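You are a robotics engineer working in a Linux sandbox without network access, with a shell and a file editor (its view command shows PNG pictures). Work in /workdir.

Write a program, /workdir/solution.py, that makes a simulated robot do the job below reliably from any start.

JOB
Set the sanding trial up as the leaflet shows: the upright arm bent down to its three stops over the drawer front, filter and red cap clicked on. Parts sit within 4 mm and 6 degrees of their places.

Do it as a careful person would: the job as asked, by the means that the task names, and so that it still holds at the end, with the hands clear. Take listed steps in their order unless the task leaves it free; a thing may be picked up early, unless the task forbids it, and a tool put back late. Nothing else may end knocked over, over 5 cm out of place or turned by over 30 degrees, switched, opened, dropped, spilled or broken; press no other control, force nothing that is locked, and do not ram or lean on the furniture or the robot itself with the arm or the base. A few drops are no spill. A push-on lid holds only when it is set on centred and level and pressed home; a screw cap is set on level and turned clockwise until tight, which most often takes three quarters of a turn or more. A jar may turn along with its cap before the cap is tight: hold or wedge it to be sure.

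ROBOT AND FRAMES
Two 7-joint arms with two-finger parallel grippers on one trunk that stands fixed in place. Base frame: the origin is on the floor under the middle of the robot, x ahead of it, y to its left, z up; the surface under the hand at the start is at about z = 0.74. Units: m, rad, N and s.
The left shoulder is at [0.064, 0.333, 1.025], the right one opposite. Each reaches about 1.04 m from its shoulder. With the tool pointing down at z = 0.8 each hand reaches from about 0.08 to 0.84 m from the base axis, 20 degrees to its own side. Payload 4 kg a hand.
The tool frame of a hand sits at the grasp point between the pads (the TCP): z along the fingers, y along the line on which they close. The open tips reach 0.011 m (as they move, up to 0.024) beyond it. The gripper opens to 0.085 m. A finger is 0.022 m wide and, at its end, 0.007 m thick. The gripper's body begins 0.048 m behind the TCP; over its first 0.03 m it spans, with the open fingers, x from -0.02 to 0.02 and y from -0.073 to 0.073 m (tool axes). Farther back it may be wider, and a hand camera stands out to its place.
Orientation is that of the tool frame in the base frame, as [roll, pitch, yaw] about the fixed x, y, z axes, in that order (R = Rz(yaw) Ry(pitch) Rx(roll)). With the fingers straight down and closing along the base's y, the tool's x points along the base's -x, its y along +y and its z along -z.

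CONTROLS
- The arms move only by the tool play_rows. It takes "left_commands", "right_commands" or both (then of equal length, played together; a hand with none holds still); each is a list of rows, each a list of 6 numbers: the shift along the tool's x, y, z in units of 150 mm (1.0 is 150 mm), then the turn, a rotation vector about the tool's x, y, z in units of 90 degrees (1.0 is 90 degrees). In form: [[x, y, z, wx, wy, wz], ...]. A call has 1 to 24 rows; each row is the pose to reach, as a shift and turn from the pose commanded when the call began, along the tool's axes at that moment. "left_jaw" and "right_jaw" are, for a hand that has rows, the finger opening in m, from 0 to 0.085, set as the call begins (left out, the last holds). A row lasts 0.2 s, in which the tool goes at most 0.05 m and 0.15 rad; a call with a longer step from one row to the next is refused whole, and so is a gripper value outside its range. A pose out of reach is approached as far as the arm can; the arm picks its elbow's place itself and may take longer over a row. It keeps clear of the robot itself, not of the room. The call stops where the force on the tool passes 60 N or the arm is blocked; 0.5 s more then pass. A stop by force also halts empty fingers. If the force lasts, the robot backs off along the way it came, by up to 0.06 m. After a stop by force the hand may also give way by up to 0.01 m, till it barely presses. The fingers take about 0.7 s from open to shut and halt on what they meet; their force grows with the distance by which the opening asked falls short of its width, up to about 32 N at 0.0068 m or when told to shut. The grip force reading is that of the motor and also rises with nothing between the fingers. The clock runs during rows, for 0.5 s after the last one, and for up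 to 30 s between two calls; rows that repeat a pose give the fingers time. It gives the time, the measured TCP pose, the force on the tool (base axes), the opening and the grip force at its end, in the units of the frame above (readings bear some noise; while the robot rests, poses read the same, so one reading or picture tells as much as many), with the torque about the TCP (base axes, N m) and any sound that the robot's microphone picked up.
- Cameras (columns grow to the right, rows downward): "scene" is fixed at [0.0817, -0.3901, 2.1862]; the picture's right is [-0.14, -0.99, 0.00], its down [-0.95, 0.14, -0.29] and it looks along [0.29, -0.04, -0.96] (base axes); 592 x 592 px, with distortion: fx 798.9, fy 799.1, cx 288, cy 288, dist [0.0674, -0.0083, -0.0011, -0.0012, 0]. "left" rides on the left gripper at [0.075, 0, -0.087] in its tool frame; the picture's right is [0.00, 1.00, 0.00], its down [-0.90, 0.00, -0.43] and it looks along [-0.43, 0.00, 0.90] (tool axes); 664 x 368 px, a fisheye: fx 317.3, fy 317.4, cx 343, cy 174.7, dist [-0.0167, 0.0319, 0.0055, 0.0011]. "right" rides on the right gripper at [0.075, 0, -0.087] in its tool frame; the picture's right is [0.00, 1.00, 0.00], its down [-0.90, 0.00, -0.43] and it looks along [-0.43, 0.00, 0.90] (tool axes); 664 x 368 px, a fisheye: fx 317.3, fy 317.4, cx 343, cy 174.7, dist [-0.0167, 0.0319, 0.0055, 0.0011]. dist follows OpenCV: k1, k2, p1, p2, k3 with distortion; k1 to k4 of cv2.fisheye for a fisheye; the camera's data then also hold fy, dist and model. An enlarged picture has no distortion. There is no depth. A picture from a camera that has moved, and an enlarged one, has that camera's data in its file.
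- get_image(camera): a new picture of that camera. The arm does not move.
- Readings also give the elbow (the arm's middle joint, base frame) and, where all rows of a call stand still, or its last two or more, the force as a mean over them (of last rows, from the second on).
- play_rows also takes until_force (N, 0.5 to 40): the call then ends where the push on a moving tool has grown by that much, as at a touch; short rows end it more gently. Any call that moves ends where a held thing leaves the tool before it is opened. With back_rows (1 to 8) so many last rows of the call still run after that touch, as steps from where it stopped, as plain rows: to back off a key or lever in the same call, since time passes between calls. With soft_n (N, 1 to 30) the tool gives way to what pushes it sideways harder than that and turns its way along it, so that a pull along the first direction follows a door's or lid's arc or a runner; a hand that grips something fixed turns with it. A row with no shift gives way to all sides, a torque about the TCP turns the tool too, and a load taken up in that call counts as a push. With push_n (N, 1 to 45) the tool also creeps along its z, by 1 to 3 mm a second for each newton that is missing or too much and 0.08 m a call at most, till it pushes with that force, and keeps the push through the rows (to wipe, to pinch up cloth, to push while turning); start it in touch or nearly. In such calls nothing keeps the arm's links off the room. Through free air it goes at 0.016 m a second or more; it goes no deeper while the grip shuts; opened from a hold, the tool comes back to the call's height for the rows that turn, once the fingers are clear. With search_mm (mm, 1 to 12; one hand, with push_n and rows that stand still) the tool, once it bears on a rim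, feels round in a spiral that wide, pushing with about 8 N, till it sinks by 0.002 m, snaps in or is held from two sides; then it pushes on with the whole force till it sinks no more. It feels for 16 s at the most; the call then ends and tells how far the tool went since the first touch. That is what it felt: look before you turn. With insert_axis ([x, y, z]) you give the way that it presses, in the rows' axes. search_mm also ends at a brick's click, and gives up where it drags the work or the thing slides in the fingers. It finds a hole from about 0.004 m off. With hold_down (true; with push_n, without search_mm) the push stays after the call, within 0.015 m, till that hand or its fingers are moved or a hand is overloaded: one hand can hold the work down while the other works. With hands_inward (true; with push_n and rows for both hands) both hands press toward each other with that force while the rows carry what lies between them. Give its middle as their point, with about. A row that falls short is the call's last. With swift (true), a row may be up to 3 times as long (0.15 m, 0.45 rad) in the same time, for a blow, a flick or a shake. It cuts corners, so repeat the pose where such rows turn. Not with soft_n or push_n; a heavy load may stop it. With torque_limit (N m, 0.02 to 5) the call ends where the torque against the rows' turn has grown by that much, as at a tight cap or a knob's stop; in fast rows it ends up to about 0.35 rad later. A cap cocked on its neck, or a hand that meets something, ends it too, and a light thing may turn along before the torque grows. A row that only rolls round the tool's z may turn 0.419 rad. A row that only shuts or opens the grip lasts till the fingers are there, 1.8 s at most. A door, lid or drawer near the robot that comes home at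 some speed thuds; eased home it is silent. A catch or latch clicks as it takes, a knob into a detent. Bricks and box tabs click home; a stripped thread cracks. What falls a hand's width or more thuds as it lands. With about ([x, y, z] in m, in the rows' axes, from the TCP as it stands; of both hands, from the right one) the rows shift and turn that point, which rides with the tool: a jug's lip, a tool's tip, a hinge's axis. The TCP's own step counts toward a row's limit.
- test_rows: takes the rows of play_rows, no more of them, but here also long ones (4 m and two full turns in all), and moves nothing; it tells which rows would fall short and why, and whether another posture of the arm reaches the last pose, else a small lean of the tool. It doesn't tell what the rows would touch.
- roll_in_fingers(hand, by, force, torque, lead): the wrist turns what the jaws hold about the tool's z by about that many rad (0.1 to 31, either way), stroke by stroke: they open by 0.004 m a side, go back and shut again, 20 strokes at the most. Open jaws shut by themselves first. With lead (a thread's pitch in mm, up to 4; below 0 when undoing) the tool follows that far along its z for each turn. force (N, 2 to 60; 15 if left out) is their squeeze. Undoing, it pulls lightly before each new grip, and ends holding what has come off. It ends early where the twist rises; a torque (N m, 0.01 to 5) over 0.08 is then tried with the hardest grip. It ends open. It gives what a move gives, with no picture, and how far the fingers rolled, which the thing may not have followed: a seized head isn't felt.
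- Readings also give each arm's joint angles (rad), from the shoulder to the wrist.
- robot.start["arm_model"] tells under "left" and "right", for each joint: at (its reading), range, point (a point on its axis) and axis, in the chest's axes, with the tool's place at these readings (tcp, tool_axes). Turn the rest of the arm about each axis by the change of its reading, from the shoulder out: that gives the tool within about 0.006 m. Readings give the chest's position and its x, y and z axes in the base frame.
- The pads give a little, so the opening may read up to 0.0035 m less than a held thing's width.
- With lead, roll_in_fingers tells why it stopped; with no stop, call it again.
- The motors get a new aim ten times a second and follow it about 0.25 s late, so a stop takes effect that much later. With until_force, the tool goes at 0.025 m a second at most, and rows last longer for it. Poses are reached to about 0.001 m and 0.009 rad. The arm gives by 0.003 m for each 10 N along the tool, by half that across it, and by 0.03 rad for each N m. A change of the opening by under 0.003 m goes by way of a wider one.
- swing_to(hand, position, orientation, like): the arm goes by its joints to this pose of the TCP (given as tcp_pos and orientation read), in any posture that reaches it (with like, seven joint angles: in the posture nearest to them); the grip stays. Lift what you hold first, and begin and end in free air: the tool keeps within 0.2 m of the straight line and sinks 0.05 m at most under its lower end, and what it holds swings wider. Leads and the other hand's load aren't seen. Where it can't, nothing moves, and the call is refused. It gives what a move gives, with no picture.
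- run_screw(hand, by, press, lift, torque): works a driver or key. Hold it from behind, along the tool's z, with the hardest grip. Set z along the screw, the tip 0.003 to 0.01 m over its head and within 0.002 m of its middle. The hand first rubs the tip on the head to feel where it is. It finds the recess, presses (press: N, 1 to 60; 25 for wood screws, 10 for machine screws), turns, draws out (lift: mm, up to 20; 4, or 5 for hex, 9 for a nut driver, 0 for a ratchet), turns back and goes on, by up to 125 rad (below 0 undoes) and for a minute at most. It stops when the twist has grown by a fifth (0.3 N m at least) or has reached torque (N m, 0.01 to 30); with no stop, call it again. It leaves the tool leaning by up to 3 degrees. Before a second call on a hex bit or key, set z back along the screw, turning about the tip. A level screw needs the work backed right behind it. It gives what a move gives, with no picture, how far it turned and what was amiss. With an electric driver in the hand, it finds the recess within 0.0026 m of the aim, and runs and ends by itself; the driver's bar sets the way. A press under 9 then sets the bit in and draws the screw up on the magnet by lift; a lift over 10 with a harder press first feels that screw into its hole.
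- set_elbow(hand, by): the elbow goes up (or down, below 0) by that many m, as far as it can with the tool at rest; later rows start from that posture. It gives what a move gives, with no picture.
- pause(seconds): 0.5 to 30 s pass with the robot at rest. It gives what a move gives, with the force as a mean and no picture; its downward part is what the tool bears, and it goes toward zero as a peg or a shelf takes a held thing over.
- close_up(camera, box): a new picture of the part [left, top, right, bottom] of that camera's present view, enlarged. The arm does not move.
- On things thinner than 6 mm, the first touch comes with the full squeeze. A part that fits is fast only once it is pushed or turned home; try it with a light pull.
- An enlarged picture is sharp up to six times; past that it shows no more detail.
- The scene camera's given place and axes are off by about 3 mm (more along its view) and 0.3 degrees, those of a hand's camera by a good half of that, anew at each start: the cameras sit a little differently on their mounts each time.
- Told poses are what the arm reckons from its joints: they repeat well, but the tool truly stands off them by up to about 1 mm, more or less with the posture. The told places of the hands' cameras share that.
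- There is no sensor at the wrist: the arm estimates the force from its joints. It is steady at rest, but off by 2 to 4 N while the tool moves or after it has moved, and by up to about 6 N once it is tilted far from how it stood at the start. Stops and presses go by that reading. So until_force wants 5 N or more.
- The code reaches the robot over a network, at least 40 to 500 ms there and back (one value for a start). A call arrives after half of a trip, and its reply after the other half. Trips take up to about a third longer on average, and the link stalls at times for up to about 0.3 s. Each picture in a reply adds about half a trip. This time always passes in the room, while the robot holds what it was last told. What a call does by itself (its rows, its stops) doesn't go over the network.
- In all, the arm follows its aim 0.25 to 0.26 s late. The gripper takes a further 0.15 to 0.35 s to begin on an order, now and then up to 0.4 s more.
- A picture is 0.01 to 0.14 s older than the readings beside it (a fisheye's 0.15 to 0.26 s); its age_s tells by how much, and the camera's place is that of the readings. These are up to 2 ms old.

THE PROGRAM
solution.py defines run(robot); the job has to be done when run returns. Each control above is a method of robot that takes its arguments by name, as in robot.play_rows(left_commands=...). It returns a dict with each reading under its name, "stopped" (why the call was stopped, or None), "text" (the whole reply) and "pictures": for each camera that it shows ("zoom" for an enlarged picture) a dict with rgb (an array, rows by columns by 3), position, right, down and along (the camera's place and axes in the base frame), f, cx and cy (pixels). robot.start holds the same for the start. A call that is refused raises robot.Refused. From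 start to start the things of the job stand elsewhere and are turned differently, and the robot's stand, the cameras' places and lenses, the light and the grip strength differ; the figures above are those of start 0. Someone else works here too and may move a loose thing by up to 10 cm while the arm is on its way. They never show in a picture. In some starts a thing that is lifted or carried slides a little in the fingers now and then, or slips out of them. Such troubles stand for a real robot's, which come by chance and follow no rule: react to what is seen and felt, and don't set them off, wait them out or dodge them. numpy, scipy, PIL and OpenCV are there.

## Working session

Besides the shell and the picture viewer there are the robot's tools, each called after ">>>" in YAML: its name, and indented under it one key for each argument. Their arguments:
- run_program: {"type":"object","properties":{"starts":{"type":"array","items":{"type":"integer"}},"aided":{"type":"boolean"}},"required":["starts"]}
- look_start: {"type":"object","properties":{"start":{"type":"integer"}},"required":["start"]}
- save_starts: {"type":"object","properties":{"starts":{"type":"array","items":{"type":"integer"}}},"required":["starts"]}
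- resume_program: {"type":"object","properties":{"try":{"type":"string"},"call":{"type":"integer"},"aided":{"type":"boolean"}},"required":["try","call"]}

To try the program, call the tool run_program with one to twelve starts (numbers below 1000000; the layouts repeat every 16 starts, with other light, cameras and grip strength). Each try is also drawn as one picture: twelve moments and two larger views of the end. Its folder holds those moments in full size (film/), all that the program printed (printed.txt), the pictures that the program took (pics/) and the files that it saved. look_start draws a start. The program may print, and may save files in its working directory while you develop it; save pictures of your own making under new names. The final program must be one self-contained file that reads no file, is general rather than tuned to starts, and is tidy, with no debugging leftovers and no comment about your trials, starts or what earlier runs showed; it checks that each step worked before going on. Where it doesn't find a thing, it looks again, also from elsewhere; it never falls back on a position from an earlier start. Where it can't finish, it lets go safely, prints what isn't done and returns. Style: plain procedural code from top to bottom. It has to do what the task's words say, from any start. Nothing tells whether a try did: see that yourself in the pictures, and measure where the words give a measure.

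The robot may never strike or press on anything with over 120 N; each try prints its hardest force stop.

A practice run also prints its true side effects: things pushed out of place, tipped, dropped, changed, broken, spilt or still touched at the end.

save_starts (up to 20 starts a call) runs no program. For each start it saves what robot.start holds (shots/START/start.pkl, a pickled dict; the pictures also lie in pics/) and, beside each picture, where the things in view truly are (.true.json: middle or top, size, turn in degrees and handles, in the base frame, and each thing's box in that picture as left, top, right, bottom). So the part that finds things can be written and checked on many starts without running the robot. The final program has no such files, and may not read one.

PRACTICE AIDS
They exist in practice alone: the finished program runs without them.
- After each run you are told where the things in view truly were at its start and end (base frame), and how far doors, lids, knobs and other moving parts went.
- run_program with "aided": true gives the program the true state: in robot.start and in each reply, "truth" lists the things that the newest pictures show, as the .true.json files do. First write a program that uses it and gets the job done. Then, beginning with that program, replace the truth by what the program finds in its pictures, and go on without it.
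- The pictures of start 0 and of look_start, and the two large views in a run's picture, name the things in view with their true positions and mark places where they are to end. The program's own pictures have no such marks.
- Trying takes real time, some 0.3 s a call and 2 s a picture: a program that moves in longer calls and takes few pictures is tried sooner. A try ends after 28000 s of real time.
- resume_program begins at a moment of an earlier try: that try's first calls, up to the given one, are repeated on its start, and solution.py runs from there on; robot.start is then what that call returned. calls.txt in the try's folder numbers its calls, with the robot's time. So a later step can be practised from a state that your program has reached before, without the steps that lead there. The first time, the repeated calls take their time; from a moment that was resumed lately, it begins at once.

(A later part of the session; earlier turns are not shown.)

```bash
cd /workdir && cat src/10_head.py src/15_kinds.py src/20_kin.py
```

```text
"""Sets the sanding trial up as its leaflet shows.

Order of work: back fence, four bench dogs, drawer front, the model arm bent to its three
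stops, dust filter, two ring weights, keeper cap.

Poses are 4 x 4 matrices in the base frame. Fixed measures of the kit are given in the bed's
frame: origin on the floor under the middle of the bed, x toward the model arm, y toward the
leaflet, z up. A part's own frame has z pointing up when the part is in its place.
"""
from types import SimpleNamespace

import cv2
import numpy as np
from scipy.optimize import least_squares
from scipy.sparse.csgraph import dijkstra
from scipy.spatial.transform import Rotation

HANDS = ("left", "right")
X, Y, Z = np.eye(3)
DEG = np.pi / 180

TABLE_Z, BOARD_Z, BLOCK_Z, BED_Z = 0.740, 0.752, 0.766, 0.770
FENCE_HOLES = np.array([[-0.095, 0.008, BED_Z], [0.005, 0.008, BED_Z]])
DOG_HOLES = np.array([[0.039, -0.030, BED_Z], [-0.129, -0.030, BED_Z],
                      [0.005, -0.068, BED_Z], [-0.095, -0.068, BED_Z]])
BED_HOLES = np.vstack([FENCE_HOLES, DOG_HOLES])
BLOCK_HOLES = np.array([[0.195, -0.100, BLOCK_Z], [0.240, -0.100, BLOCK_Z], [0.195, -0.055, BLOCK_Z],
                        [0.240, -0.055, BLOCK_Z], [-0.290, -0.050, BLOCK_Z], [-0.290, 0.050, BLOCK_Z]])
NEST = np.array([-0.045, -0.030, BED_Z])

# The model arm: its lowest pivot, the lengths of its two links, its three stops, how far the
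# filter's port stands out from the head's axis, and the length of the post.
SHOULDER = np.array([0.122, 0.0, 0.802])
LINKS = (0.145, 0.125)
STOPS = np.array([20, 90, 70]) * DEG
PORT, POST_LENGTH = 0.062, 0.037

# All that lies on the bench stays under LOW_Z; hands and their loads travel above HOVER_Z.
LOW_Z, HOVER_Z = 0.805, 0.835

# What the program knows about the robot and the bench.
S = SimpleNamespace()


class Trouble(Exception):
    """An attempt at a step did not work out."""


# ---------------------------------------------------------------- poses

def frame(place=(0, 0, 0), axes=np.eye(3)):
    pose = np.eye(4)
    pose[:3, :3], pose[:3, 3] = axes, place
    return pose


def turn(vector):
    return frame(axes=Rotation.from_rotvec(vector).as_matrix())


def apply(pose, points):
    return np.asarray(points) @ pose[:3, :3].T + pose[:3, 3]


def shifted(pose, by):
    return frame(by) @ pose


def unit(vectors):
    return vectors / (np.linalg.norm(vectors, axis=-1, keepdims=True) + 1e-12)


def turn_between(first, second):
    """Rotation vector, in the first pose's axes, that leads to the second pose."""
    return Rotation.from_matrix(first[:3, :3].T @ second[:3, :3]).as_rotvec()


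def between(first, second, share):
    pose = first @ turn(share * turn_between(first, second))
    pose[:3, 3] += share * (second[:3, 3] - first[:3, 3])
    return pose


def tool_axes(yaw, pitch=0.0):
    """Fingers down with the camera on the side of yaw; a positive pitch raises the camera."""
    return turn(Z * yaw) @ turn(X * np.pi) @ turn(Y * pitch)


def on_bed(*points):
    return apply(S.bed, np.squeeze(points))


def in_bed(points):
    return apply(np.linalg.inv(S.bed), points)


def tip_reach(opening):
    """How far the finger tips stand out beyond the TCP."""
    return np.sqrt(0.0571 ** 2 - (opening / 2 - 0.0049) ** 2) - 0.0328


# ---------------------------------------------------------------- the loose parts

def circle(radius, count=24, z=0.0):
    angles = np.arange(count) * 2 * np.pi / count
    return np.column_stack([radius * np.cos(angles), radius * np.sin(angles), np.full(count, z)])


def turned(*profile):
    """Corner points of a round body with these (radius, height) steps."""
    return np.vstack([circle(radius, 36, z) for radius, z in profile])


def squared(*profile):
    """Corner points of a square body with these (half length, half width, height) steps."""
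    return np.array([(a * x, b * y, z) for x, y, z in profile for a in (-1, 1) for b in (-1, 1)])


PIN = turned((0.004, 0), (0.004, -0.012), (0.0023, -0.014))

# For each kind of part: how many there are, its colour, its area from above in square mm, and its
# body's length (0 if round), width and height; the convex pieces whose outlines have that colour;
# the pins or the hole on its underside; the range of heights at which the fingers may pinch it;
# how far above its seat it is let go, to slide home between its guides; whether it has to click.
KINDS = {kind.name: kind for kind in (
    SimpleNamespace(name="fence", count=1, colour="orange", area=(1100, 4500), length=0.14, width=0.016, height=0.014,
                    pieces=[squared((0.07, 0.008, 0), (0.07, 0.008, 0.0116), (0.0678, 0.0056, 0.014))],
                    marks=[PIN + X * 0.05, PIN - X * 0.05], waist=(0.001, 0.012), slide=0.003, clicks=False),
    SimpleNamespace(name="dog", count=4, colour="orange", area=(70, 800), length=0, width=0.016, height=0.014,
                    pieces=[turned((0.008, 0), (0.008, 0.011), (0.0057, 0.014))],
                    marks=[PIN], waist=(0, 0.011), slide=0.005, clicks=False),
    SimpleNamespace(name="drawer front", count=1, colour="white", area=(4500, 13000), length=0.15, width=0.058,
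                    height=0.018, pieces=[squared((0.075, 0.029, 0.018))],
                    marks=[], waist=(0.004, 0.018), slide=0.006, clicks=False),
    SimpleNamespace(name="filter", count=1, colour="black", area=(200, 2200), length=0, width=0.031, height=0.05,
                    pieces=[turned((0.015, 0.0445), (0.015, 0.05)), turned((0.0155, 0), (0.0155, 0.011))],
                    marks=[], waist=(0.03, 0.05), slide=0, clicks=True),
    SimpleNamespace(name="ring", count=2, colour="gold", area=(300, 3000), length=0, width=0.036, height=0.012,
                    pieces=[turned((0.018, 0.0003), (0.018, 0.0117))],
                    marks=[], waist=(0, 0.012), slide=0.002, clicks=False),
    SimpleNamespace(name="cap", count=1, colour="red", area=(90, 900), length=0, width=0.018, height=0.018,
                    pieces=[turned((0.0089, 0), (0.0089, 0.015), (0.0056, 0.018))],
                    marks=[turned((0.0046, 0))], waist=(0, 0.015), slide=0, clicks=True))}


def middle(part):
    return apply(part.pose, Z * part.kind.height / 2)


def corners(kind):
    """Points all over a part, pins included."""
    body = np.vstack(kind.pieces + [kind.pieces[0] * [1, 1, 0]])
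    if kind.length:
        body = np.vstack([body * [share, 1, 1] for share in np.linspace(0, 1, 6)])
    return np.vstack([body[::1 if kind.length else 3]] + [mark[::6] for mark in kind.marks])


def parts_of(kind, placed):
    return [part for part in S.parts if part.kind is kind and part.placed == placed]


def forget(part):
    S.parts = [one for one in S.parts if one is not part]


# ---------------------------------------------------------------- the robot's arms

def joints(hand):
    return np.array(S.reading[hand + "_joint angles"])


def tool(hand):
    axes = Rotation.from_euler("xyz", S.reading[hand + "_orientation"]).as_matrix()
    return frame(S.reading[hand + "_tcp_pos"], axes)


def other(hand):
    return HANDS[1 - HANDS.index(hand)]


def read_arm(hand):
    model = S.reading["arm_model"][hand]
    chest = frame(S.reading["chest position"], np.array(S.reading["chest axes"]).T)
    return SimpleNamespace(at=np.array(model["at"]), limits=np.array(model["range"]),
                           points=apply(chest, model["point"]),
                           axes=unit(np.array(model["axis"]) @ chest[:3, :3].T),
                           tool=chest @ frame(model["tcp"], np.array(model["tool_axes"]).T))


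def chain(hand, postures):
    """Tool poses, joint points and joint axes for an array of postures."""
    arm = S.arms[hand]
    count = len(postures)
    axes, shift = np.tile(np.eye(3), (count, 1, 1)), np.zeros((count, 3))
    points, directions = [], []
    for point, axis, angle in zip(arm.points, arm.axes, (postures - arm.at).T):
        points.append(axes @ point + shift)
        directions.append(axes @ axis)
        skew = np.cross(np.eye(3), axis)
        angle = angle[:, None, None]
        axes = axes @ (np.eye(3) + np.sin(angle) * skew + (1 - np.cos(angle)) * (skew @ skew))
        shift = points[-1] - axes @ point
    poses = np.tile(np.eye(4), (count, 1, 1))
    poses[:, :3, :3], poses[:, :3, 3] = axes, shift
    return poses @ arm.tool, np.stack(points, 1), np.stack(directions, 1)


def follow(hand, postures, goals, steps=4):
    """The postures that reach the goal poses with the least joint motion, and which got there."""
    for step in range(steps + 1):
        poses, points, axes = chain(hand, postures)
        twist = Rotation.from_matrix(goals[:, :3, :3] @ poses[:, :3, :3].transpose(0, 2, 1)).as_rotvec()
        miss = np.hstack([goals[:, :3, 3] - poses[:, :3, 3], twist])
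        if step == steps:
            return postures, np.linalg.norm(miss, axis=1) < 0.002
        rates = np.concatenate([np.cross(axes, poses[:, None, :3, 3] - points), axes], 2)
        square = rates.transpose(0, 2, 1) @ rates + 1e-4 * np.eye(6)
        change = (rates @ np.linalg.solve(square, miss[..., None]))[..., 0]
        postures = postures + change / np.maximum(1, np.abs(change).max(1, keepdims=True) / 0.4)


def limit_room(hand, postures):
    low, high = S.arms[hand].limits.T
    return np.minimum(postures - low, high - postures).min(-1)


def zyz_angles(axes, sign):
    return np.stack([np.arctan2(sign * axes[:, 1, 2], sign * axes[:, 0, 2]),
                     sign * np.arccos(np.clip(axes[:, 2, 2], -1, 1)),
                     np.arctan2(sign * axes[:, 2, 1], -sign * axes[:, 2, 0])], 1)


def wrist_lines(hand, goals):
    """The lines from the shoulder to the wrist for these tool poses, and the two links' lengths."""
    points = S.arms[hand].points
    wrists = goals[:, :3, 3] - np.linalg.norm(S.arms[hand].tool[:3, 3] - points[5]) * goals[:, :3, 2]
    return (wrists - np.append(points[0, :2], points[1, 2]),
            np.linalg.norm(points[3] - points[1]), np.linalg.norm(points[5] - points[3]))


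def spare_reach(hand, goals):
    line, upper, fore = wrist_lines(hand, goals)
    return upper + fore - np.linalg.norm(line, axis=1)


def postures_for(hand, goals):
    """Postures with a raised elbow that reach the goals: (index of the goal, posture, swivel)."""
    line, upper, fore = wrist_lines(hand, goals)
    span = np.linalg.norm(line, axis=1)
    index, swivel = np.meshgrid(np.flatnonzero((span > 0.23) & (span < upper + fore - 0.004)),
                                np.arange(-60, 61, 15) * DEG)
    index, swivel = index.ravel(), swivel.ravel()
    if not len(index):
        return index, np.zeros((0, 7)), swivel
    line, span = line[index], span[index, None]
    side = unit(np.cross(Z, line))
    hinge = np.cos(swivel)[:, None] * side + np.sin(swivel)[:, None] * np.cross(unit(line), side)
    lead = (upper ** 2 + span ** 2 - fore ** 2) / (2 * upper * span)
    first = lead * unit(line) + np.sqrt(1 - lead ** 2) * np.cross(unit(line), hinge)
    second = unit(line - upper * first)
    bend = np.arccos(np.clip((first * second).sum(1, keepdims=True), -1, 1))
    at_shoulder = np.stack([np.cross(hinge, first), hinge, first], 2)
    at_wrist = np.stack([np.cross(hinge, second), hinge, second], 1) @ (goals[index, :3, :3] * [-1, -1, 1])
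    sense = np.sign(S.arms[hand].axes[0, 2])
    seeds = np.vstack([np.hstack([zyz_angles(at_shoulder, a), bend, zyz_angles(at_wrist, b)])
                       for a in (1, -1) for b in (1, -1)]) * [sense, 1, -sense, 1, -sense, 1, -sense]
    index, swivel = np.tile(index, 4), np.tile(swivel, 4)
    keep = (limit_room(hand, seeds) > 0.03) & (np.abs(seeds[:, 2]) < 2.3)
    index, seeds, swivel = index[keep], seeds[keep], swivel[keep]
    if not len(index):
        return index, seeds, swivel
    postures, reached = follow(hand, seeds, goals[index], 3)
    return index[reached], postures[reached], swivel[reached]


def hand_balls(opening):
    """Spheres (x, y, z, radius) that enclose the gripper, in the tool frame."""
    tip, half = tip_reach(opening), opening / 2
    balls = [(0.075, 0, -0.104, 0.028), (0.045, 0, -0.118, 0.020), (-0.042, 0, -0.091, 0.022),
             (-0.042, 0, -0.110, 0.022), (0, 0, -0.070, 0.030), (0, 0, -0.108, 0.047),
             (0, 0, -0.150, 0.050), (0, 0, -0.195, 0.050), (0.055, 0, -0.149, 0.024)]
    for side in (-1, 1):
        balls += [(x, side * (half + 0.0037), tip - 0.0037, 0.0037) for x in (-0.0075, 0, 0.0075)]
        balls += [(x, side * (half + y), tip, 0) for x in (-0.011, 0.011) for y in (0, 0.007)]
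        balls += [(x, side * (half + 0.0065), tip - back, 0.0065)
                  for x in (-0.005, 0.005) for back in (0.013, 0.023, 0.033)]
        balls += [(x, side * (half + 0.016), tip - 0.047, 0.014) for x in (-0.007, 0.007)]
        balls += [(0, side * (half / 2 + 0.035), tip / 2 - 0.058, 0.021), (0, side * 0.055, -0.073, 0.023),
                  (0, side * (half / 2 + 0.012), -0.045, 0.022), (0.056, side * 0.030, -0.149, 0.025)]
    return np.array(balls)


ARM_RADII = np.array([0.062, 0.066, 0.072, 0.088, 0.072, 0.062, 0.060, 0.068, 0.080, 0.064])


def arm_balls(poses, points):
    """Centres of the spheres that enclose the upper arm, the forearm and the wrist."""
    shoulder, elbow, wrist = points[:, 1], points[:, 3], points[:, 5]
    return np.stack([shoulder + share * (elbow - shoulder) for share in (0.45, 0.65, 0.83, 1)]
                    + [elbow + share * (wrist - elbow) for share in (0.2, 0.4, 0.6, 0.8, 1)]
                    + [wrist + 0.06 * poses[:, :3, 2]], 1)
```

```bash
cd /workdir && cat src/30_world.py src/40_motion.py
```

```text
# ---------------------------------------------------------------- what is in the way

def solid(pose, half, radius=0.0):
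    """A box with these half sizes, grown by the radius in its x-y plane (so also a cylinder)."""
    return np.concatenate([np.linalg.inv(pose)[:3].ravel(), half, [radius]])


def bed_box(x, y, z):
    low, high = np.array([x, y, z]).T
    return solid(S.bed @ frame((low + high) / 2), (high - low) / 2)


def distances(points, solids):
    """Distance from each point to each solid; the solids make the last axis."""
    solids = np.asarray(solids, np.float32)
    poses = solids[:, :12].reshape(-1, 3, 4)
    flat = points.reshape(-1, 3).astype(np.float32)
    x, y, z = (np.maximum(np.abs(flat @ poses[:, i, :3].T + poses[:, i, 3]) - solids[:, 12 + i], 0)
               for i in range(3))
    across = np.maximum(np.sqrt(x * x + y * y) - solids[:, 15], 0)
    return np.sqrt(across * across + z * z).reshape(points.shape[:-1] + (len(solids),))


def link_frames(angles):
    """Frames of the model arm's upper arm, forearm and head: at the pivot, z along the link."""
    upper = S.bed @ frame(SHOULDER) @ turn(-Y * angles[0])
    fore = upper @ frame(Z * LINKS[0]) @ turn(-Y * angles[1])
    return upper, fore, fore @ frame(Z * LINKS[1]) @ turn(-Y * angles[2]) @ frame(Y * NEST[1])


def link_solids(angles):
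    """The solids of the model arm, as one list for each of its three links."""
    upper, fore, head = link_frames(angles)
    across = turn(X * np.pi / 2)
    return ([solid(upper @ frame([0, 0.021, 0.073]), [0, 0, 0.06], 0.019),
             solid(upper @ frame([0, 0.042, LINKS[0]]) @ across, [0, 0, 0.047], 0.025)],
            [solid(fore @ frame([0, 0.065, 0.063]), [0, 0, 0.05], 0.017),
             solid(fore @ frame([0, 0.065, LINKS[1]]) @ across, [0, 0, 0.023], 0.023),
             solid(fore @ frame([0, 0.018, LINKS[1]]) @ across, [0, 0, 0.026], 0.013)],
            [solid(head @ across, [0, 0, 0.026], 0.021),
             solid(head @ frame(Z * 0.043), [0, 0, 0.032], 0.026),
             solid(head @ frame(Z * 0.087), [0.04, 0.025, 0.013]),
             solid(head @ frame([0.05, 0, 0.0665]), [0.03, 0.014, 0.0055]),
             solid(head @ frame([PORT, 0, 0.055]), [0, 0, 0.006], 0.009),
             solid(head @ frame(-Z * 0.021), [0, 0, 0.003], 0.017),
             solid(head @ frame(-Z * 0.042), [0, 0, 0.02], 0.004)])


def part_solid(part):
    kind, low = part.kind, corners(part.kind)[:, 2].min()
    pose, half = part.pose @ frame(Z * (kind.height + low) / 2), (kind.height - low) / 2
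    if kind.length:
        return solid(pose, [kind.length / 2, kind.width / 2, half])
    return solid(pose, [0, 0, half], kind.width / 2)


def leaflet_solids():
    return [solid(pose @ turn(-X * 30 * DEG) @ frame([0, 0.03, 0.145]), [0.215, 0.032, 0.165]) for pose in S.leaflets]


def fixed_solids():
    """The bench and what stands on it for good. Until the bed is found, all that lies low."""
    if S.bed is None:
        return [solid(frame([1.3, 0, 0.6]), [1.1, 2, 0.58])]
    return [bed_box((-0.6, 1.6), (-0.22, 0.8), (0.6, TABLE_Z)),
            bed_box((-0.315, 0.265), (-0.13, 0.13), (0.7, BOARD_Z)),
            bed_box((-0.15, 0.15), (-0.1, 0.1), (0.7, BED_Z)),
            bed_box((0.177, 0.258), (-0.118, -0.037), (0.7, BLOCK_Z)),
            bed_box((-0.303, -0.277), (-0.08, 0.08), (0.7, BLOCK_Z)),
            bed_box((0.095, 0.149), (-0.004, 0.094), (0.7, 0.828)),
            bed_box((0.36, 1.2), (0.06, 0.5), (0.7, 0.775)),
            bed_box((0.28, 0.5), (0.32, 0.5), (0.7, 0.80)),
            bed_box((0.55, 1.4), (0.33, 0.8), (0.7, 1.03)),
            bed_box((-2, 2), (0.6, 0.9), (0, 2)),
            solid(S.rail, [0.023, 0.1, 0.009])] + leaflet_solids()


def scene_solids(skip=()):
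    """Everything on the bench, but for the parts to skip."""
    if S.bed is None:
        return fixed_solids()
    parts = [part_solid(part) for part in S.parts if not any(part is one for one in skip)]
    return fixed_solids() + sum(link_solids(S.bend), []) + parts


def airspace_solids(skip=()):
    """What to keep clear of in free flight: also the layer in which unseen things may lie."""
    return scene_solids(skip) + ([] if S.bed is None else [bed_box((-0.6, 1.6), (-0.22, 0.8), (0.6, LOW_Z))])


def body_solids(hand, posture=None):
    """The robot's trunk, the scene camera, and the other arm in the given posture or as it stands."""
    solids = [solid(frame([0, 0, 0.68]), [0.16, 0.48, 0.05]), solid(frame([-0.065, 0, 1.0]), [0, 0, 0.3], 0.05),
              solid(frame([-0.05, 0, 1.5]), [0.085, 0.095, 0.13])]
    solids += [solid(frame(np.append(S.arms[one].points[0, :2], 0.88)), [0, 0, 0.19], 0.065) for one in HANDS]
    solids += [solid(frame(S.lenses["scene"].pose[:3, 3]), [0, 0, 0.06], 0.06)]
    poses, points, _ = chain(other(hand), (joints(other(hand)) if posture is None else posture)[None])
    solids += [solid(frame(centre), [0, 0, radius], radius + 0.01)
               for centre, radius in zip(arm_balls(poses, points)[0], ARM_RADII)]
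    return solids + [solid(poses[0] @ frame([0.01, 0, -0.09]), [0, 0, 0.13], 0.095)]


def hand_gaps(poses, balls, solids):
    """Least gap between the hand and each solid, for each tool pose."""
    centres = balls[:, :3] @ poses[..., :3, :3].swapaxes(-1, -2) + poses[..., None, :3, 3]
    return (distances(centres, solids) - balls[:, 3:]).min(-2)


def arm_gaps(hand, postures, solids):
    """Least gap between the arm's links and each solid; the last is from upper arm to gripper."""
    poses, points, _ = chain(hand, postures)
    centres = arm_balls(poses, points)
    gripper = poses[:, :3, 3] - 0.08 * poses[:, :3, 2]
    return np.column_stack([(distances(centres, solids) - ARM_RADII[:, None]).min(1),
                            np.linalg.norm(centres[:, :3] - gripper[:, None], axis=2).min(1) - 0.18])


def load_balls(part):
    """Points of a held part, as small spheres in the tool frame."""
    if part is None:
        return np.zeros((0, 4))
    points = apply(part.in_hand, corners(part.kind))
    return np.column_stack([points, np.full(len(points), 0.002)])


# ---------------------------------------------------------------- moving

def note(reply):
    S.reading.update(reply)
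    return reply


def opening_of(hand):
    return S.reading[hand + "_opening"]


def glide(hand, goals, step=0.04, jaw=None, rest=0, **options):
    """Move the tool along straight lines through the goal poses."""
    start = last = tool(hand)
    poses = []
    for goal in np.reshape(goals, (-1, 4, 4)):
        size = max(np.linalg.norm(goal[:3, 3] - last[:3, 3]) / step, np.linalg.norm(turn_between(last, goal)) / 0.12)
        count = max(1, int(np.ceil(size)))
        poses += [between(last, goal, (i + 1) / count) for i in range(count)]
        last = goal
    poses += [last] * rest
    if jaw is not None:
        options[hand + "_jaw"] = float(np.clip(jaw, 0, 0.085))
    while True:
        rows = [np.append((pose[:3, 3] - start[:3, 3]) @ start[:3, :3] / 0.15,
                          turn_between(start, pose) / (np.pi / 2)).tolist() for pose in poses[:24]]
        reply = note(S.robot.play_rows(**{hand + "_commands": rows}, **options))
        start, poses = poses[:24][-1], poses[24:]
        if reply["stopped"] or not poses:
            return reply


def set_jaw(hand, opening):
    return note(S.robot.play_rows(**{hand + "_commands": [[0] * 6], hand + "_jaw": float(opening)}))


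def settle(hand, goal, step=0.04):
    """Glide to the pose through free air and take out what error is left."""
    for _ in range(3):
        if glide(hand, goal, step)["stopped"]:
            raise Trouble("the hand met something on its way")
        error = np.linalg.norm(tool(hand)[:3, 3] - goal[:3, 3])
        if error < 0.0008 and np.linalg.norm(turn_between(tool(hand), goal)) < 0.012:
            return
    if error > 0.003:
        raise Trouble("the hand did not reach its pose")


JOINT_WEIGHTS = np.array([1.0, 1.0, 0.7, 0.8, 0.6, 0.7, 0.5])


def free_gaps(hand, postures, solids):
    """Least gap between the whole arm, with what it holds, and each solid."""
    balls = np.vstack([hand_balls(opening_of(hand)), load_balls(S.held[hand])])
    gaps = arm_gaps(hand, postures, solids)
    gaps[:, :-1] = np.minimum(gaps[:, :-1], hand_gaps(chain(hand, postures)[0], balls, solids))
    return gaps


def find_route(hand, goal, solids, margin):
    """Postures from the present one to the goal, joined by clear straight lines in joint space."""
    ends = np.array([joints(hand), goal])
    end_gaps = free_gaps(hand, ends, solids)

    def clear(nodes, first, second):
        sweep = np.abs(nodes[first] - nodes[second]) @ [0.8, 0.8, 0.6, 0.6, 0.35, 0.35, 0.12]
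        shares = np.linspace(0, 1, int(sweep / 0.025) + 3)
        needed = margin
        for node, away in ((first, shares * sweep), (second, (1 - shares) * sweep)):
            if node < 2:
                needed = np.minimum(needed, end_gaps[node] - 0.002 + 0.08 * away[:, None])
        return (free_gaps(hand, nodes[first] + shares[:, None] * (nodes[second] - nodes[first]), solids) > needed).all()

    if clear(ends, 0, 1):
        return ends
    for spread in (0.0, 0.25, 0.6):
        shares = np.repeat([0, 0, 0.25, 0.5, 0.75, 1, 1], 16)[:, None]
        seeds = ends[0] + shares * (ends[1] - ends[0]) + spread * S.random.normal(size=(len(shares), 7))
        goals = chain(hand, seeds)[0]
        rise = S.random.uniform(0.03, 0.35, (len(goals), 1))
        goals[:, :3, 3] += rise * (Z + S.random.normal(size=(len(goals), 3)) * [0.5, 0.5, 0])
        seeds = np.vstack([follow(hand, seeds, goals)[0], S.parked[hand]])
        usable = (limit_room(hand, seeds) > 0.05) & (free_gaps(hand, seeds, solids).min(1) > margin)
        nodes = np.vstack([ends, seeds[usable]])
        lengths = np.linalg.norm((nodes[:, None] - nodes) * JOINT_WEIGHTS, axis=2) + 0.3
        checked = {(0, 1)}
        lengths[0, 1] = lengths[1, 0] = 0
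        for _ in range(150):
            before = dijkstra(lengths, indices=1, return_predecessors=True)[1]
            if before[0] < 0:
                break
            route = [0]
            while route[-1] != 1:
                route.append(before[route[-1]])
            for edge in zip(route, route[1:]):
                if edge not in checked and not clear(nodes, *edge):
                    lengths[edge] = lengths[edge[::-1]] = 0
                    break
                checked.add(edge)
            else:
                return nodes[route]
    return None


def swing(hand, start, goal):
    """Go straight in joint space, in pieces short enough for the tool to stay near its chord."""
    poses = chain(hand, np.linspace(start, goal, 9))[0]
    places = poses[:, :3, 3]
    bow = np.linalg.norm(places - np.linspace(places[0], places[-1], 9), axis=1).max()
    if bow > 0.1 or places[:, 2].min() < min(places[0, 2], places[-1, 2]) - 0.025:
        swing(hand, start, (start + goal) / 2)
        swing(hand, (start + goal) / 2, goal)
        return
    try:
        reply = note(S.robot.swing_to(hand=hand, position=places[-1].tolist(), like=goal.tolist(),
                                      orientation=Rotation.from_matrix(poses[-1, :3, :3]).as_euler("xyz").tolist()))
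    except S.robot.Refused as refusal:
        raise Trouble(f"a swing was refused ({refusal})")
    if reply["stopped"] or np.linalg.norm(tool(hand)[:3, 3] - places[-1]) > 0.01:
        raise Trouble(f"a swing fell short ({reply['stopped']})")


def travel(hand, goal):
    """Bring the arm to this posture through free air, with the other arm out of the way."""
    if S.busy not in (None, hand):
        park(S.busy)
    S.busy = hand
    solids = airspace_solids([S.held[hand]]) + body_solids(hand)
    for margin in (0.025, 0.012):
        route = find_route(hand, goal, solids, margin)
        if route is not None:
            for posture in route[1:]:
                swing(hand, joints(hand), posture)
            return
    raise Trouble("there is no clear way for the arm")


def parking_posture(hand):
    """A posture with the hand high up and to its own side."""
    side = np.sign(S.arms[hand].points[0, 1])
    goals = np.array([shifted(tool_axes(side * 55 * DEG), [0.22, side * 0.58, 1.24])])
    _, postures, swivel = postures_for(hand, goals)
    return postures[np.argmin(np.abs(swivel) + np.abs(postures[:, [2, 4, 6]]).sum(1))]


def park(hand):
    if np.abs(joints(hand) - S.parked[hand])[[1, 3, 5]].max() > 0.1 or S.busy == hand:
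        S.busy = None
        travel(hand, S.parked[hand])
    S.busy = None


def crowding(gaps, least=0.0015):
    """The cost of passing near solids, which make the last axis."""
    return np.where(gaps.min(-1) > least, 3 * (np.clip(1 - gaps / 0.007, 0, 1) ** 2).sum(-1), np.inf)


def choose(options, balls, solids, hands, least=0.0015, at_first=()):
    """Pick the cheapest option that an arm can carry out. An option has a cost and a path of tool
    poses, which is entered from free air and then followed along straight lines; further solids
    may count at its first pose only. Returns the option with its hand, its first posture and its
    whole cost filled in, or None."""
    if not options:
        return None
    paths = np.array([option.path for option in options])
    gaps = hand_gaps(paths, balls, solids)
    costs = np.array([option.cost for option in options]) + crowding(gaps.min(1), least)
    fit = np.flatnonzero(np.isfinite(costs) & (gaps[:, [0, -1]].min((1, 2)) > 0.01))
    fit = fit[np.argsort(costs[fit])]
    best = None
    for first in range(0, len(fit), 48):
        batch = fit[first:first + 48]
        if best is not None and costs[batch[0]] > best.total - 1.0:
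            break
        for hand in hands:
            found = cheapest_posture(hand, paths[batch], costs[batch], solids, at_first)
            if found is not None and (best is None or found[0] < best.total):
                best = SimpleNamespace(**vars(options[batch[found[1]]]), hand=hand, total=found[0], posture=found[2])
    return best


def cheapest_posture(hand, paths, costs, solids, at_first):
    index, postures, swivel = postures_for(hand, paths[:, 0])
    if not len(index):
        return None
    tracks, sound = [postures], np.ones(len(index), bool)
    for step in range(1, paths.shape[1]):
        postures, reached = follow(hand, postures, paths[index, step], 3)
        sound &= reached & (np.abs(postures - tracks[-1]).max(1) < 0.6)
        tracks.append(postures)
    tracks = np.stack(tracks, 1)
    room = limit_room(hand, tracks).min(1)
    totals = (costs[index] + 0.45 * np.linalg.norm((tracks[:, 0] - joints(hand)) * JOINT_WEIGHTS, axis=1)
              + 0.7 * swivel ** 2 + 5 * np.maximum(0.35 - room, 0) + 3 * np.maximum(0.7 - tracks[:, :, 3].min(1), 0)
              + 1.0 * (S.busy not in (None, hand)) + np.clip(1.2 - 3 * tracks[:, :, 5].min(1), 0, 1.5))
    order = np.flatnonzero(sound & (room > 0.08) & (tracks[:, :, 3].min(1) > 0.25))
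    order = order[np.argsort(totals[order])]
    around = solids + body_solids(hand, S.parked[other(hand)])
    best = None
    for first in range(0, len(order), 60):
        batch = order[first:first + 60]
        if best is not None and totals[batch[0]] > best[0]:
            break
        gaps = arm_gaps(hand, tracks[batch].reshape(-1, 7), around).reshape(len(batch), -1).min(1)
        if at_first:
            gaps = np.minimum(gaps, arm_gaps(hand, tracks[batch, 0], at_first).min(1))
        worth = np.where(gaps > 0.008, totals[batch] + 30 * np.maximum(0.04 - gaps, 0), np.inf)
        pick = np.argmin(worth)
        if np.isfinite(worth[pick]) and (best is None or worth[pick] < best[0]):
            best = worth[pick], index[batch[pick]], tracks[batch[pick], 0]
    return best
```

```bash
cd /workdir && cat src/50_cam.py src/55_look.py
```

```text
# ---------------------------------------------------------------- cameras

def as_view(picture, name):
    """A picture with its camera's pose (x right, y down, z along) and its lens."""
    axes = np.column_stack([picture["right"], picture["down"], picture["along"]])
    told = frame(picture["position"], Rotation.from_matrix(axes).as_matrix())
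    return SimpleNamespace(name=name, rgb=np.asarray(picture["rgb"]), told=told, pose=told @ S.mounts[name],
                           focal=np.array([picture["f"], picture.get("fy", picture["f"])]),
                           centre=np.array([picture["cx"], picture["cy"]]),
                           model=picture.get("model"), dist=picture.get("dist"), maps={})


def project(view, points):
    local = (np.asarray(points) - view.pose[:3, 3]) @ view.pose[:3, :3]
    flat, depth = local[..., :2], local[..., 2:]
    if view.model == "fisheye":
        angle = np.arctan2(np.linalg.norm(flat, axis=-1, keepdims=True), depth)
        flat = unit(flat) * angle * np.polyval([*view.dist[::-1], 1], angle ** 2)
    else:
        flat = flat / np.maximum(depth, 1e-3)
    if view.model == "radial":
        k1, k2, p1, p2, k3 = view.dist
        square = np.minimum((flat ** 2).sum(-1, keepdims=True), 1)
        flat = flat * (np.polyval([k3, k2, k1, 1], square) + 2 * (flat @ [p2, p1])[..., None]) + square * [p2, p1]
    return flat * view.focal + view.centre


def rays(view, pixels):
    flat = (np.asarray(pixels, float) - view.centre) / view.focal
    if view.model is None:
        return unit(np.concatenate([flat, np.ones_like(flat[..., :1])], -1)) @ view.pose[:3, :3].T
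    guess = flat
    for _ in range(6):
        size = np.linalg.norm(guess, axis=-1, keepdims=True)
        angle = size if view.model == "fisheye" else np.arctan(size)
        along = np.concatenate([unit(guess) * np.sin(angle), np.cos(angle)], -1) @ view.pose[:3, :3].T
        guess = guess + flat - (project(view, view.pose[:3, 3] + along) - view.centre) / view.focal
    return along


def at_height(view, pixels, height):
    along = rays(view, pixels)
    return view.pose[:3, 3] + along * (height - view.pose[2, 3]) / np.minimum(along[..., 2:], -1e-3)


def inside(view, pixels, border=0):
    size = np.array(view.rgb.shape[1::-1])
    return ((pixels >= border) & (pixels <= size - 1 - border)).all(-1)


def sample(view, image, points):
    """The image's values where the points appear; the points make a two-dimensional array."""
    return cv2.remap(image, project(view, points).astype(np.float32), None, cv2.INTER_LINEAR)


def snapshot(name):
    return as_view(S.robot.get_image(camera=name)["pictures"][name], name)


def camera_pose(hand):
    return tool(hand) @ S.lens_place[hand] @ S.mounts[hand]


def close_up(hand, points, margin):
    """An enlarged picture of the points, with a margin in metres round them."""
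    lens = SimpleNamespace(**{**vars(S.lenses[hand]), "pose": camera_pose(hand)})
    points = np.reshape(points, (-1, 3))
    pixels = project(lens, (points[:, None] + margin * np.vstack([np.eye(3), -np.eye(3)])).reshape(-1, 3))
    size = np.array(lens.rgb.shape[1::-1])
    middle, half = (pixels.min(0) + pixels.max(0)) / 2, max(np.ptp(pixels, axis=0).max() / 2, 50)
    box = np.append(np.clip(middle - half, 0, size - 20), np.clip(middle + half, 20, size))
    return as_view(S.robot.close_up(camera=hand, box=box.tolist())["pictures"]["zoom"], hand)


def grey(view):
    return cv2.cvtColor(view.rgb, cv2.COLOR_RGB2GRAY).astype(np.float32)


def grid(x, y, z, step):
    """Points on a level rectangle, as an array of rows."""
    columns, rows = np.meshgrid(np.arange(*x, step), np.arange(*y, step))
    return np.dstack([columns, rows, np.full_like(rows, z)])


def hidden(origin, points, solids, near=0.015):
    """Whether a solid stands between the origin and each point."""
    points = np.reshape(points, (-1, 3))
    back = origin - points
    lengths = np.linalg.norm(back, axis=1)[:, None, None]
    steps = near + (np.minimum(lengths, 0.55) - near) * np.linspace(0, 1, 45)[:, None] ** 1.5
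    return distances(points[:, None] + steps * unit(back)[:, None], solids).min((1, 2)) < 0.003


# ---------------------------------------------------------------- finding the bed

def dark_spots(view, points):
    """Places among the grid of points (1 mm apart) that look like a hole in an even surface."""
    flat = np.log(sample(view, grey(view), points) + 5)
    rim = np.stack([np.roll(flat, np.round(offset[:2]).astype(int), (0, 1)) for offset in circle(9, 12)])
    depth = np.partition(rim, 1, axis=0)[1] - cv2.GaussianBlur(flat, (0, 0), 1.8)
    peaks = (depth > 0.16) & (depth == cv2.dilate(depth, np.ones((13, 13)))) & (rim.std(0) < 0.5 * depth)
    return points[peaks][np.argsort(-depth[peaks])[:250]]


def yellowness(view):
    rgb = cv2.GaussianBlur(view.rgb.astype(np.float32), (0, 0), 1) + 5
    return np.log(rgb[..., 0] / rgb[..., 2])


def match_bed(view):
    """The bed's pose from the pattern of holes in this picture, and the number of holes that agree."""
    spots = dark_spots(view, grid((0.15, 0.95), (-0.95, 0.95), BED_Z, 0.001))
    spots = spots[:, 0] + 1j * spots[:, 1]
    holes = np.vstack([BED_HOLES, BLOCK_HOLES]) @ [1, 1j, 0]
    colour = yellowness(view)
    on, off = grid((-0.13, 0.06), (-0.085, 0.06), BED_Z, 0.02), grid((-0.28, 0.1), (-0.122, -0.115), BOARD_Z, 0.02)
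    best = None, 0
    for a, b in ((0, 1), (2, 3), (4, 5), (0, 4), (1, 5), (0, 2), (1, 3), (3, 4), (2, 5), (0, 5), (1, 4)):
        spans = spots - spots[:, None]
        for i, j in zip(*np.nonzero(np.abs(np.abs(spans) - abs(holes[b] - holes[a])) < 0.004)):
            spin = np.exp(1j * np.angle(spans[i, j] / (holes[b] - holes[a])))
            misses = np.abs(spots - (spots[i] + (holes[:, None] - holes[a]) * spin))
            found = misses.min(1) < np.repeat([0.005, 0.011], 6)
            if found[:6].sum() < 4 or found.sum() <= max(best[1], 4):
                continue
            seen, known = spots[misses.argmin(1)][found], holes[found]
            spin = np.exp(1j * np.angle(np.vdot(known - known.mean(), seen - seen.mean())))
            origin = seen.mean() - spin * known.mean()
            bed = frame([origin.real, origin.imag, 0]) @ turn(Z * np.angle(spin))
            contrast = np.median(sample(view, colour, apply(bed, off))) - np.median(sample(view, colour, apply(bed, on)))
            if contrast > 0.15 and bed[:3, 3] @ bed[:3, 1] > 0:
                best = bed, found.sum()
    return best


# ---------------------------------------------------------------- choosing views

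def view_options(points, ranges, slant, unlike, solids):
    """Tool poses from which the points are in plain view, at best from the given slant to the
    vertical and from another side than the earlier views."""
    points = np.reshape(points, (-1, 3))
    centre = points.mean(0)
    lens = S.lens_place["left"]
    options = []
    for rank, distance in enumerate(ranges):
        for yaw in np.arange(0, 360, 15) * DEG:
            for pitch in np.array([-25, -12, 0, 12, 30, 45, 62]) * DEG:
                camera = tool_axes(yaw, pitch) @ lens
                sight = apply(turn(camera[:3, 0] * 4 * DEG), camera[:3, 2])
                origin = centre - distance * sight
                sameness = sum(max(0, 1 - np.arccos(np.clip(sight @ unit(centre - old), -1, 1)) / (42 * DEG))
                               for old in unlike)
                cost = 0.6 * rank + 2 * abs(np.arccos(-sight[2]) - slant) + 0.8 * max(pitch, 0) + 6 * sameness
                options.append(SimpleNamespace(cost=cost, origin=origin,
                                               path=[shifted(tool_axes(yaw, pitch), origin - camera[:3, 3])]))
    for option in options:
        option.cost += 8 * hidden(option.origin, points, solids).mean()
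    return options


def go_look(points, ranges, slant=25 * DEG, unlike=(), hands=None, skip=()):
    """Bring a hand's camera to a view of the points, and return that hand."""
    options = view_options(points, ranges, slant, unlike, scene_solids(skip))
    choice = choose(options, hand_balls(0.085), airspace_solids(), hands or S.hands, least=0.025)
    if choice is None:
        raise Trouble("no hand can get a view")
    travel(choice.hand, choice.posture)
    if opening_of(choice.hand) < 0.08 and S.held[choice.hand] is None:
        set_jaw(choice.hand, 0.085)
    return choice.hand


# ---------------------------------------------------------------- measuring the bed

def find_hole(view, guess, reach):
    """Middle of the hole within reach of the guess, in the guess's level plane, or None."""
    step, radius = 0.00025, 0.0043
    size = reach + 0.008
    points = guess + grid((-size, size), (-size, size), 0, step)
    if not inside(view, project(view, guess + circle(0.007, 8))).all():
        return None
    image = grey(view)
    pattern = (np.linalg.norm(grid((-0.007, 0.0071), (-0.007, 0.0071), 0, step), axis=2) > radius).astype(np.float32)
    _, score, _, (column, row) = cv2.minMaxLoc(cv2.matchTemplate(sample(view, image, points), pattern, cv2.TM_CCOEFF_NORMED))
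    if score < 0.75:
        return None
    middle = points[row + len(pattern) // 2, column + len(pattern) // 2]
    spokes, radii = circle(1, 32), np.arange(0.003, 0.0058, 0.00005)
    profiles = cv2.GaussianBlur(sample(view, image, middle + spokes[:, None] * radii[:, None]), (9, 1), 2.5)
    edges = radii[np.gradient(profiles, axis=1).argmax(1)]
    fit = least_squares(lambda p: (spokes[:, :2] @ p[:2] + p[2] - edges) * 1e3, [0, 0, radius],
                        loss="cauchy", f_scale=0.15)
    return middle + [*fit.x[:2], 0] if abs(fit.x[2] - radius) < 0.0007 else None


def small_move(values):
    return frame(values[:3] * 1e-3) @ turn(values[3:] * 1e-3)


def adjust_cameras():
    """Fit the bed's pose and the errors of the camera mounts to all sightings of the holes."""
    start = S.bed

    def unpack(values):
        bed = start @ small_move(np.array([values[0], values[1], 0, 0, 0, values[2]]))
        return bed, {"left": small_move(values[3:9]), "right": small_move(values[9:15])}

    def misses(values):
        bed, mounts = unpack(values)
        sags = values[15:].reshape(-1, 6)
        rows = [values[3:15] / 2.5, (sags / [0.5, 0.5, 0.5, 1, 1, 1]).ravel()]
        for (view, holes, pixels), sag in zip(S.sightings, sags):
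            view.pose = view.told @ mounts[view.name] @ small_move(sag)
            rows.append((project(view, apply(bed, holes)) - pixels).ravel() / 0.5)
        return np.concatenate(rows)

    S.bed, mounts = unpack(least_squares(misses, np.zeros(15 + 6 * len(S.sightings)), loss="soft_l1", f_scale=2).x)
    S.mounts.update(mounts)


def calibrate(hand):
    """Look at the bed's holes from several sides, to learn how this hand's camera really sits."""
    origins, greys = [], []
    for _ in range(6):
        try:
            go_look(on_bed(BED_HOLES), [0.21, 0.27], 28 * DEG, origins, [hand])
        except Trouble:
            break
        view = close_up(hand, on_bed(BED_HOLES), 0.022)
        origins.append(view.pose[:3, 3])
        found = [find_hole(view, hole, 0.014) for hole in on_bed(BED_HOLES)]
        seen = [i for i, hole in enumerate(found) if hole is not None]
        if len(seen) >= 4:
            face = sample(view, view.rgb, on_bed(grid((-0.11, 0.02), (-0.055, -0.005), BED_Z, 0.004)))
            greys.append(np.median(face, axis=(0, 1)) + 4)
            S.greys[hand] = np.median(greys, axis=0)
            S.sightings.append((view, BED_HOLES[seen], project(view, [found[i] for i in seen])))
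            adjust_cameras()
        if len(greys) == 4:
            break
    return len(greys) >= 3


def wake_up(robot):
    S.robot, S.reading, S.random = robot, dict(robot.start), np.random.default_rng(0)
    S.arms = {hand: read_arm(hand) for hand in HANDS}
    S.parked = {hand: parking_posture(hand) for hand in HANDS}
    S.mounts = {name: np.eye(4) for name in ("scene",) + HANDS}
    S.lenses = {name: as_view(robot.start["pictures"][name], name) for name in S.mounts}
    S.lens_place = {hand: np.linalg.inv(tool(hand)) @ S.lenses[hand].told for hand in HANDS}
    S.held, S.way_out, S.greys, S.overlooked = dict.fromkeys(HANDS), dict.fromkeys(HANDS), {}, {}
    S.bed, S.busy, S.parts, S.sightings, S.bend = None, None, [], [], np.zeros(3)


def find_bed():
    views = list(S.lenses.values())
    S.bed, count = max((match_bed(view) for view in views), key=lambda match: match[1])
    S.last_seen = on_bed(NEST)
    S.rail = S.bed @ frame([0.322, 0.185, TABLE_Z + 0.009])
    S.leaflets = [S.bed @ frame([x, 0.15, TABLE_Z]) for x in (-0.12, 0.0)]
```

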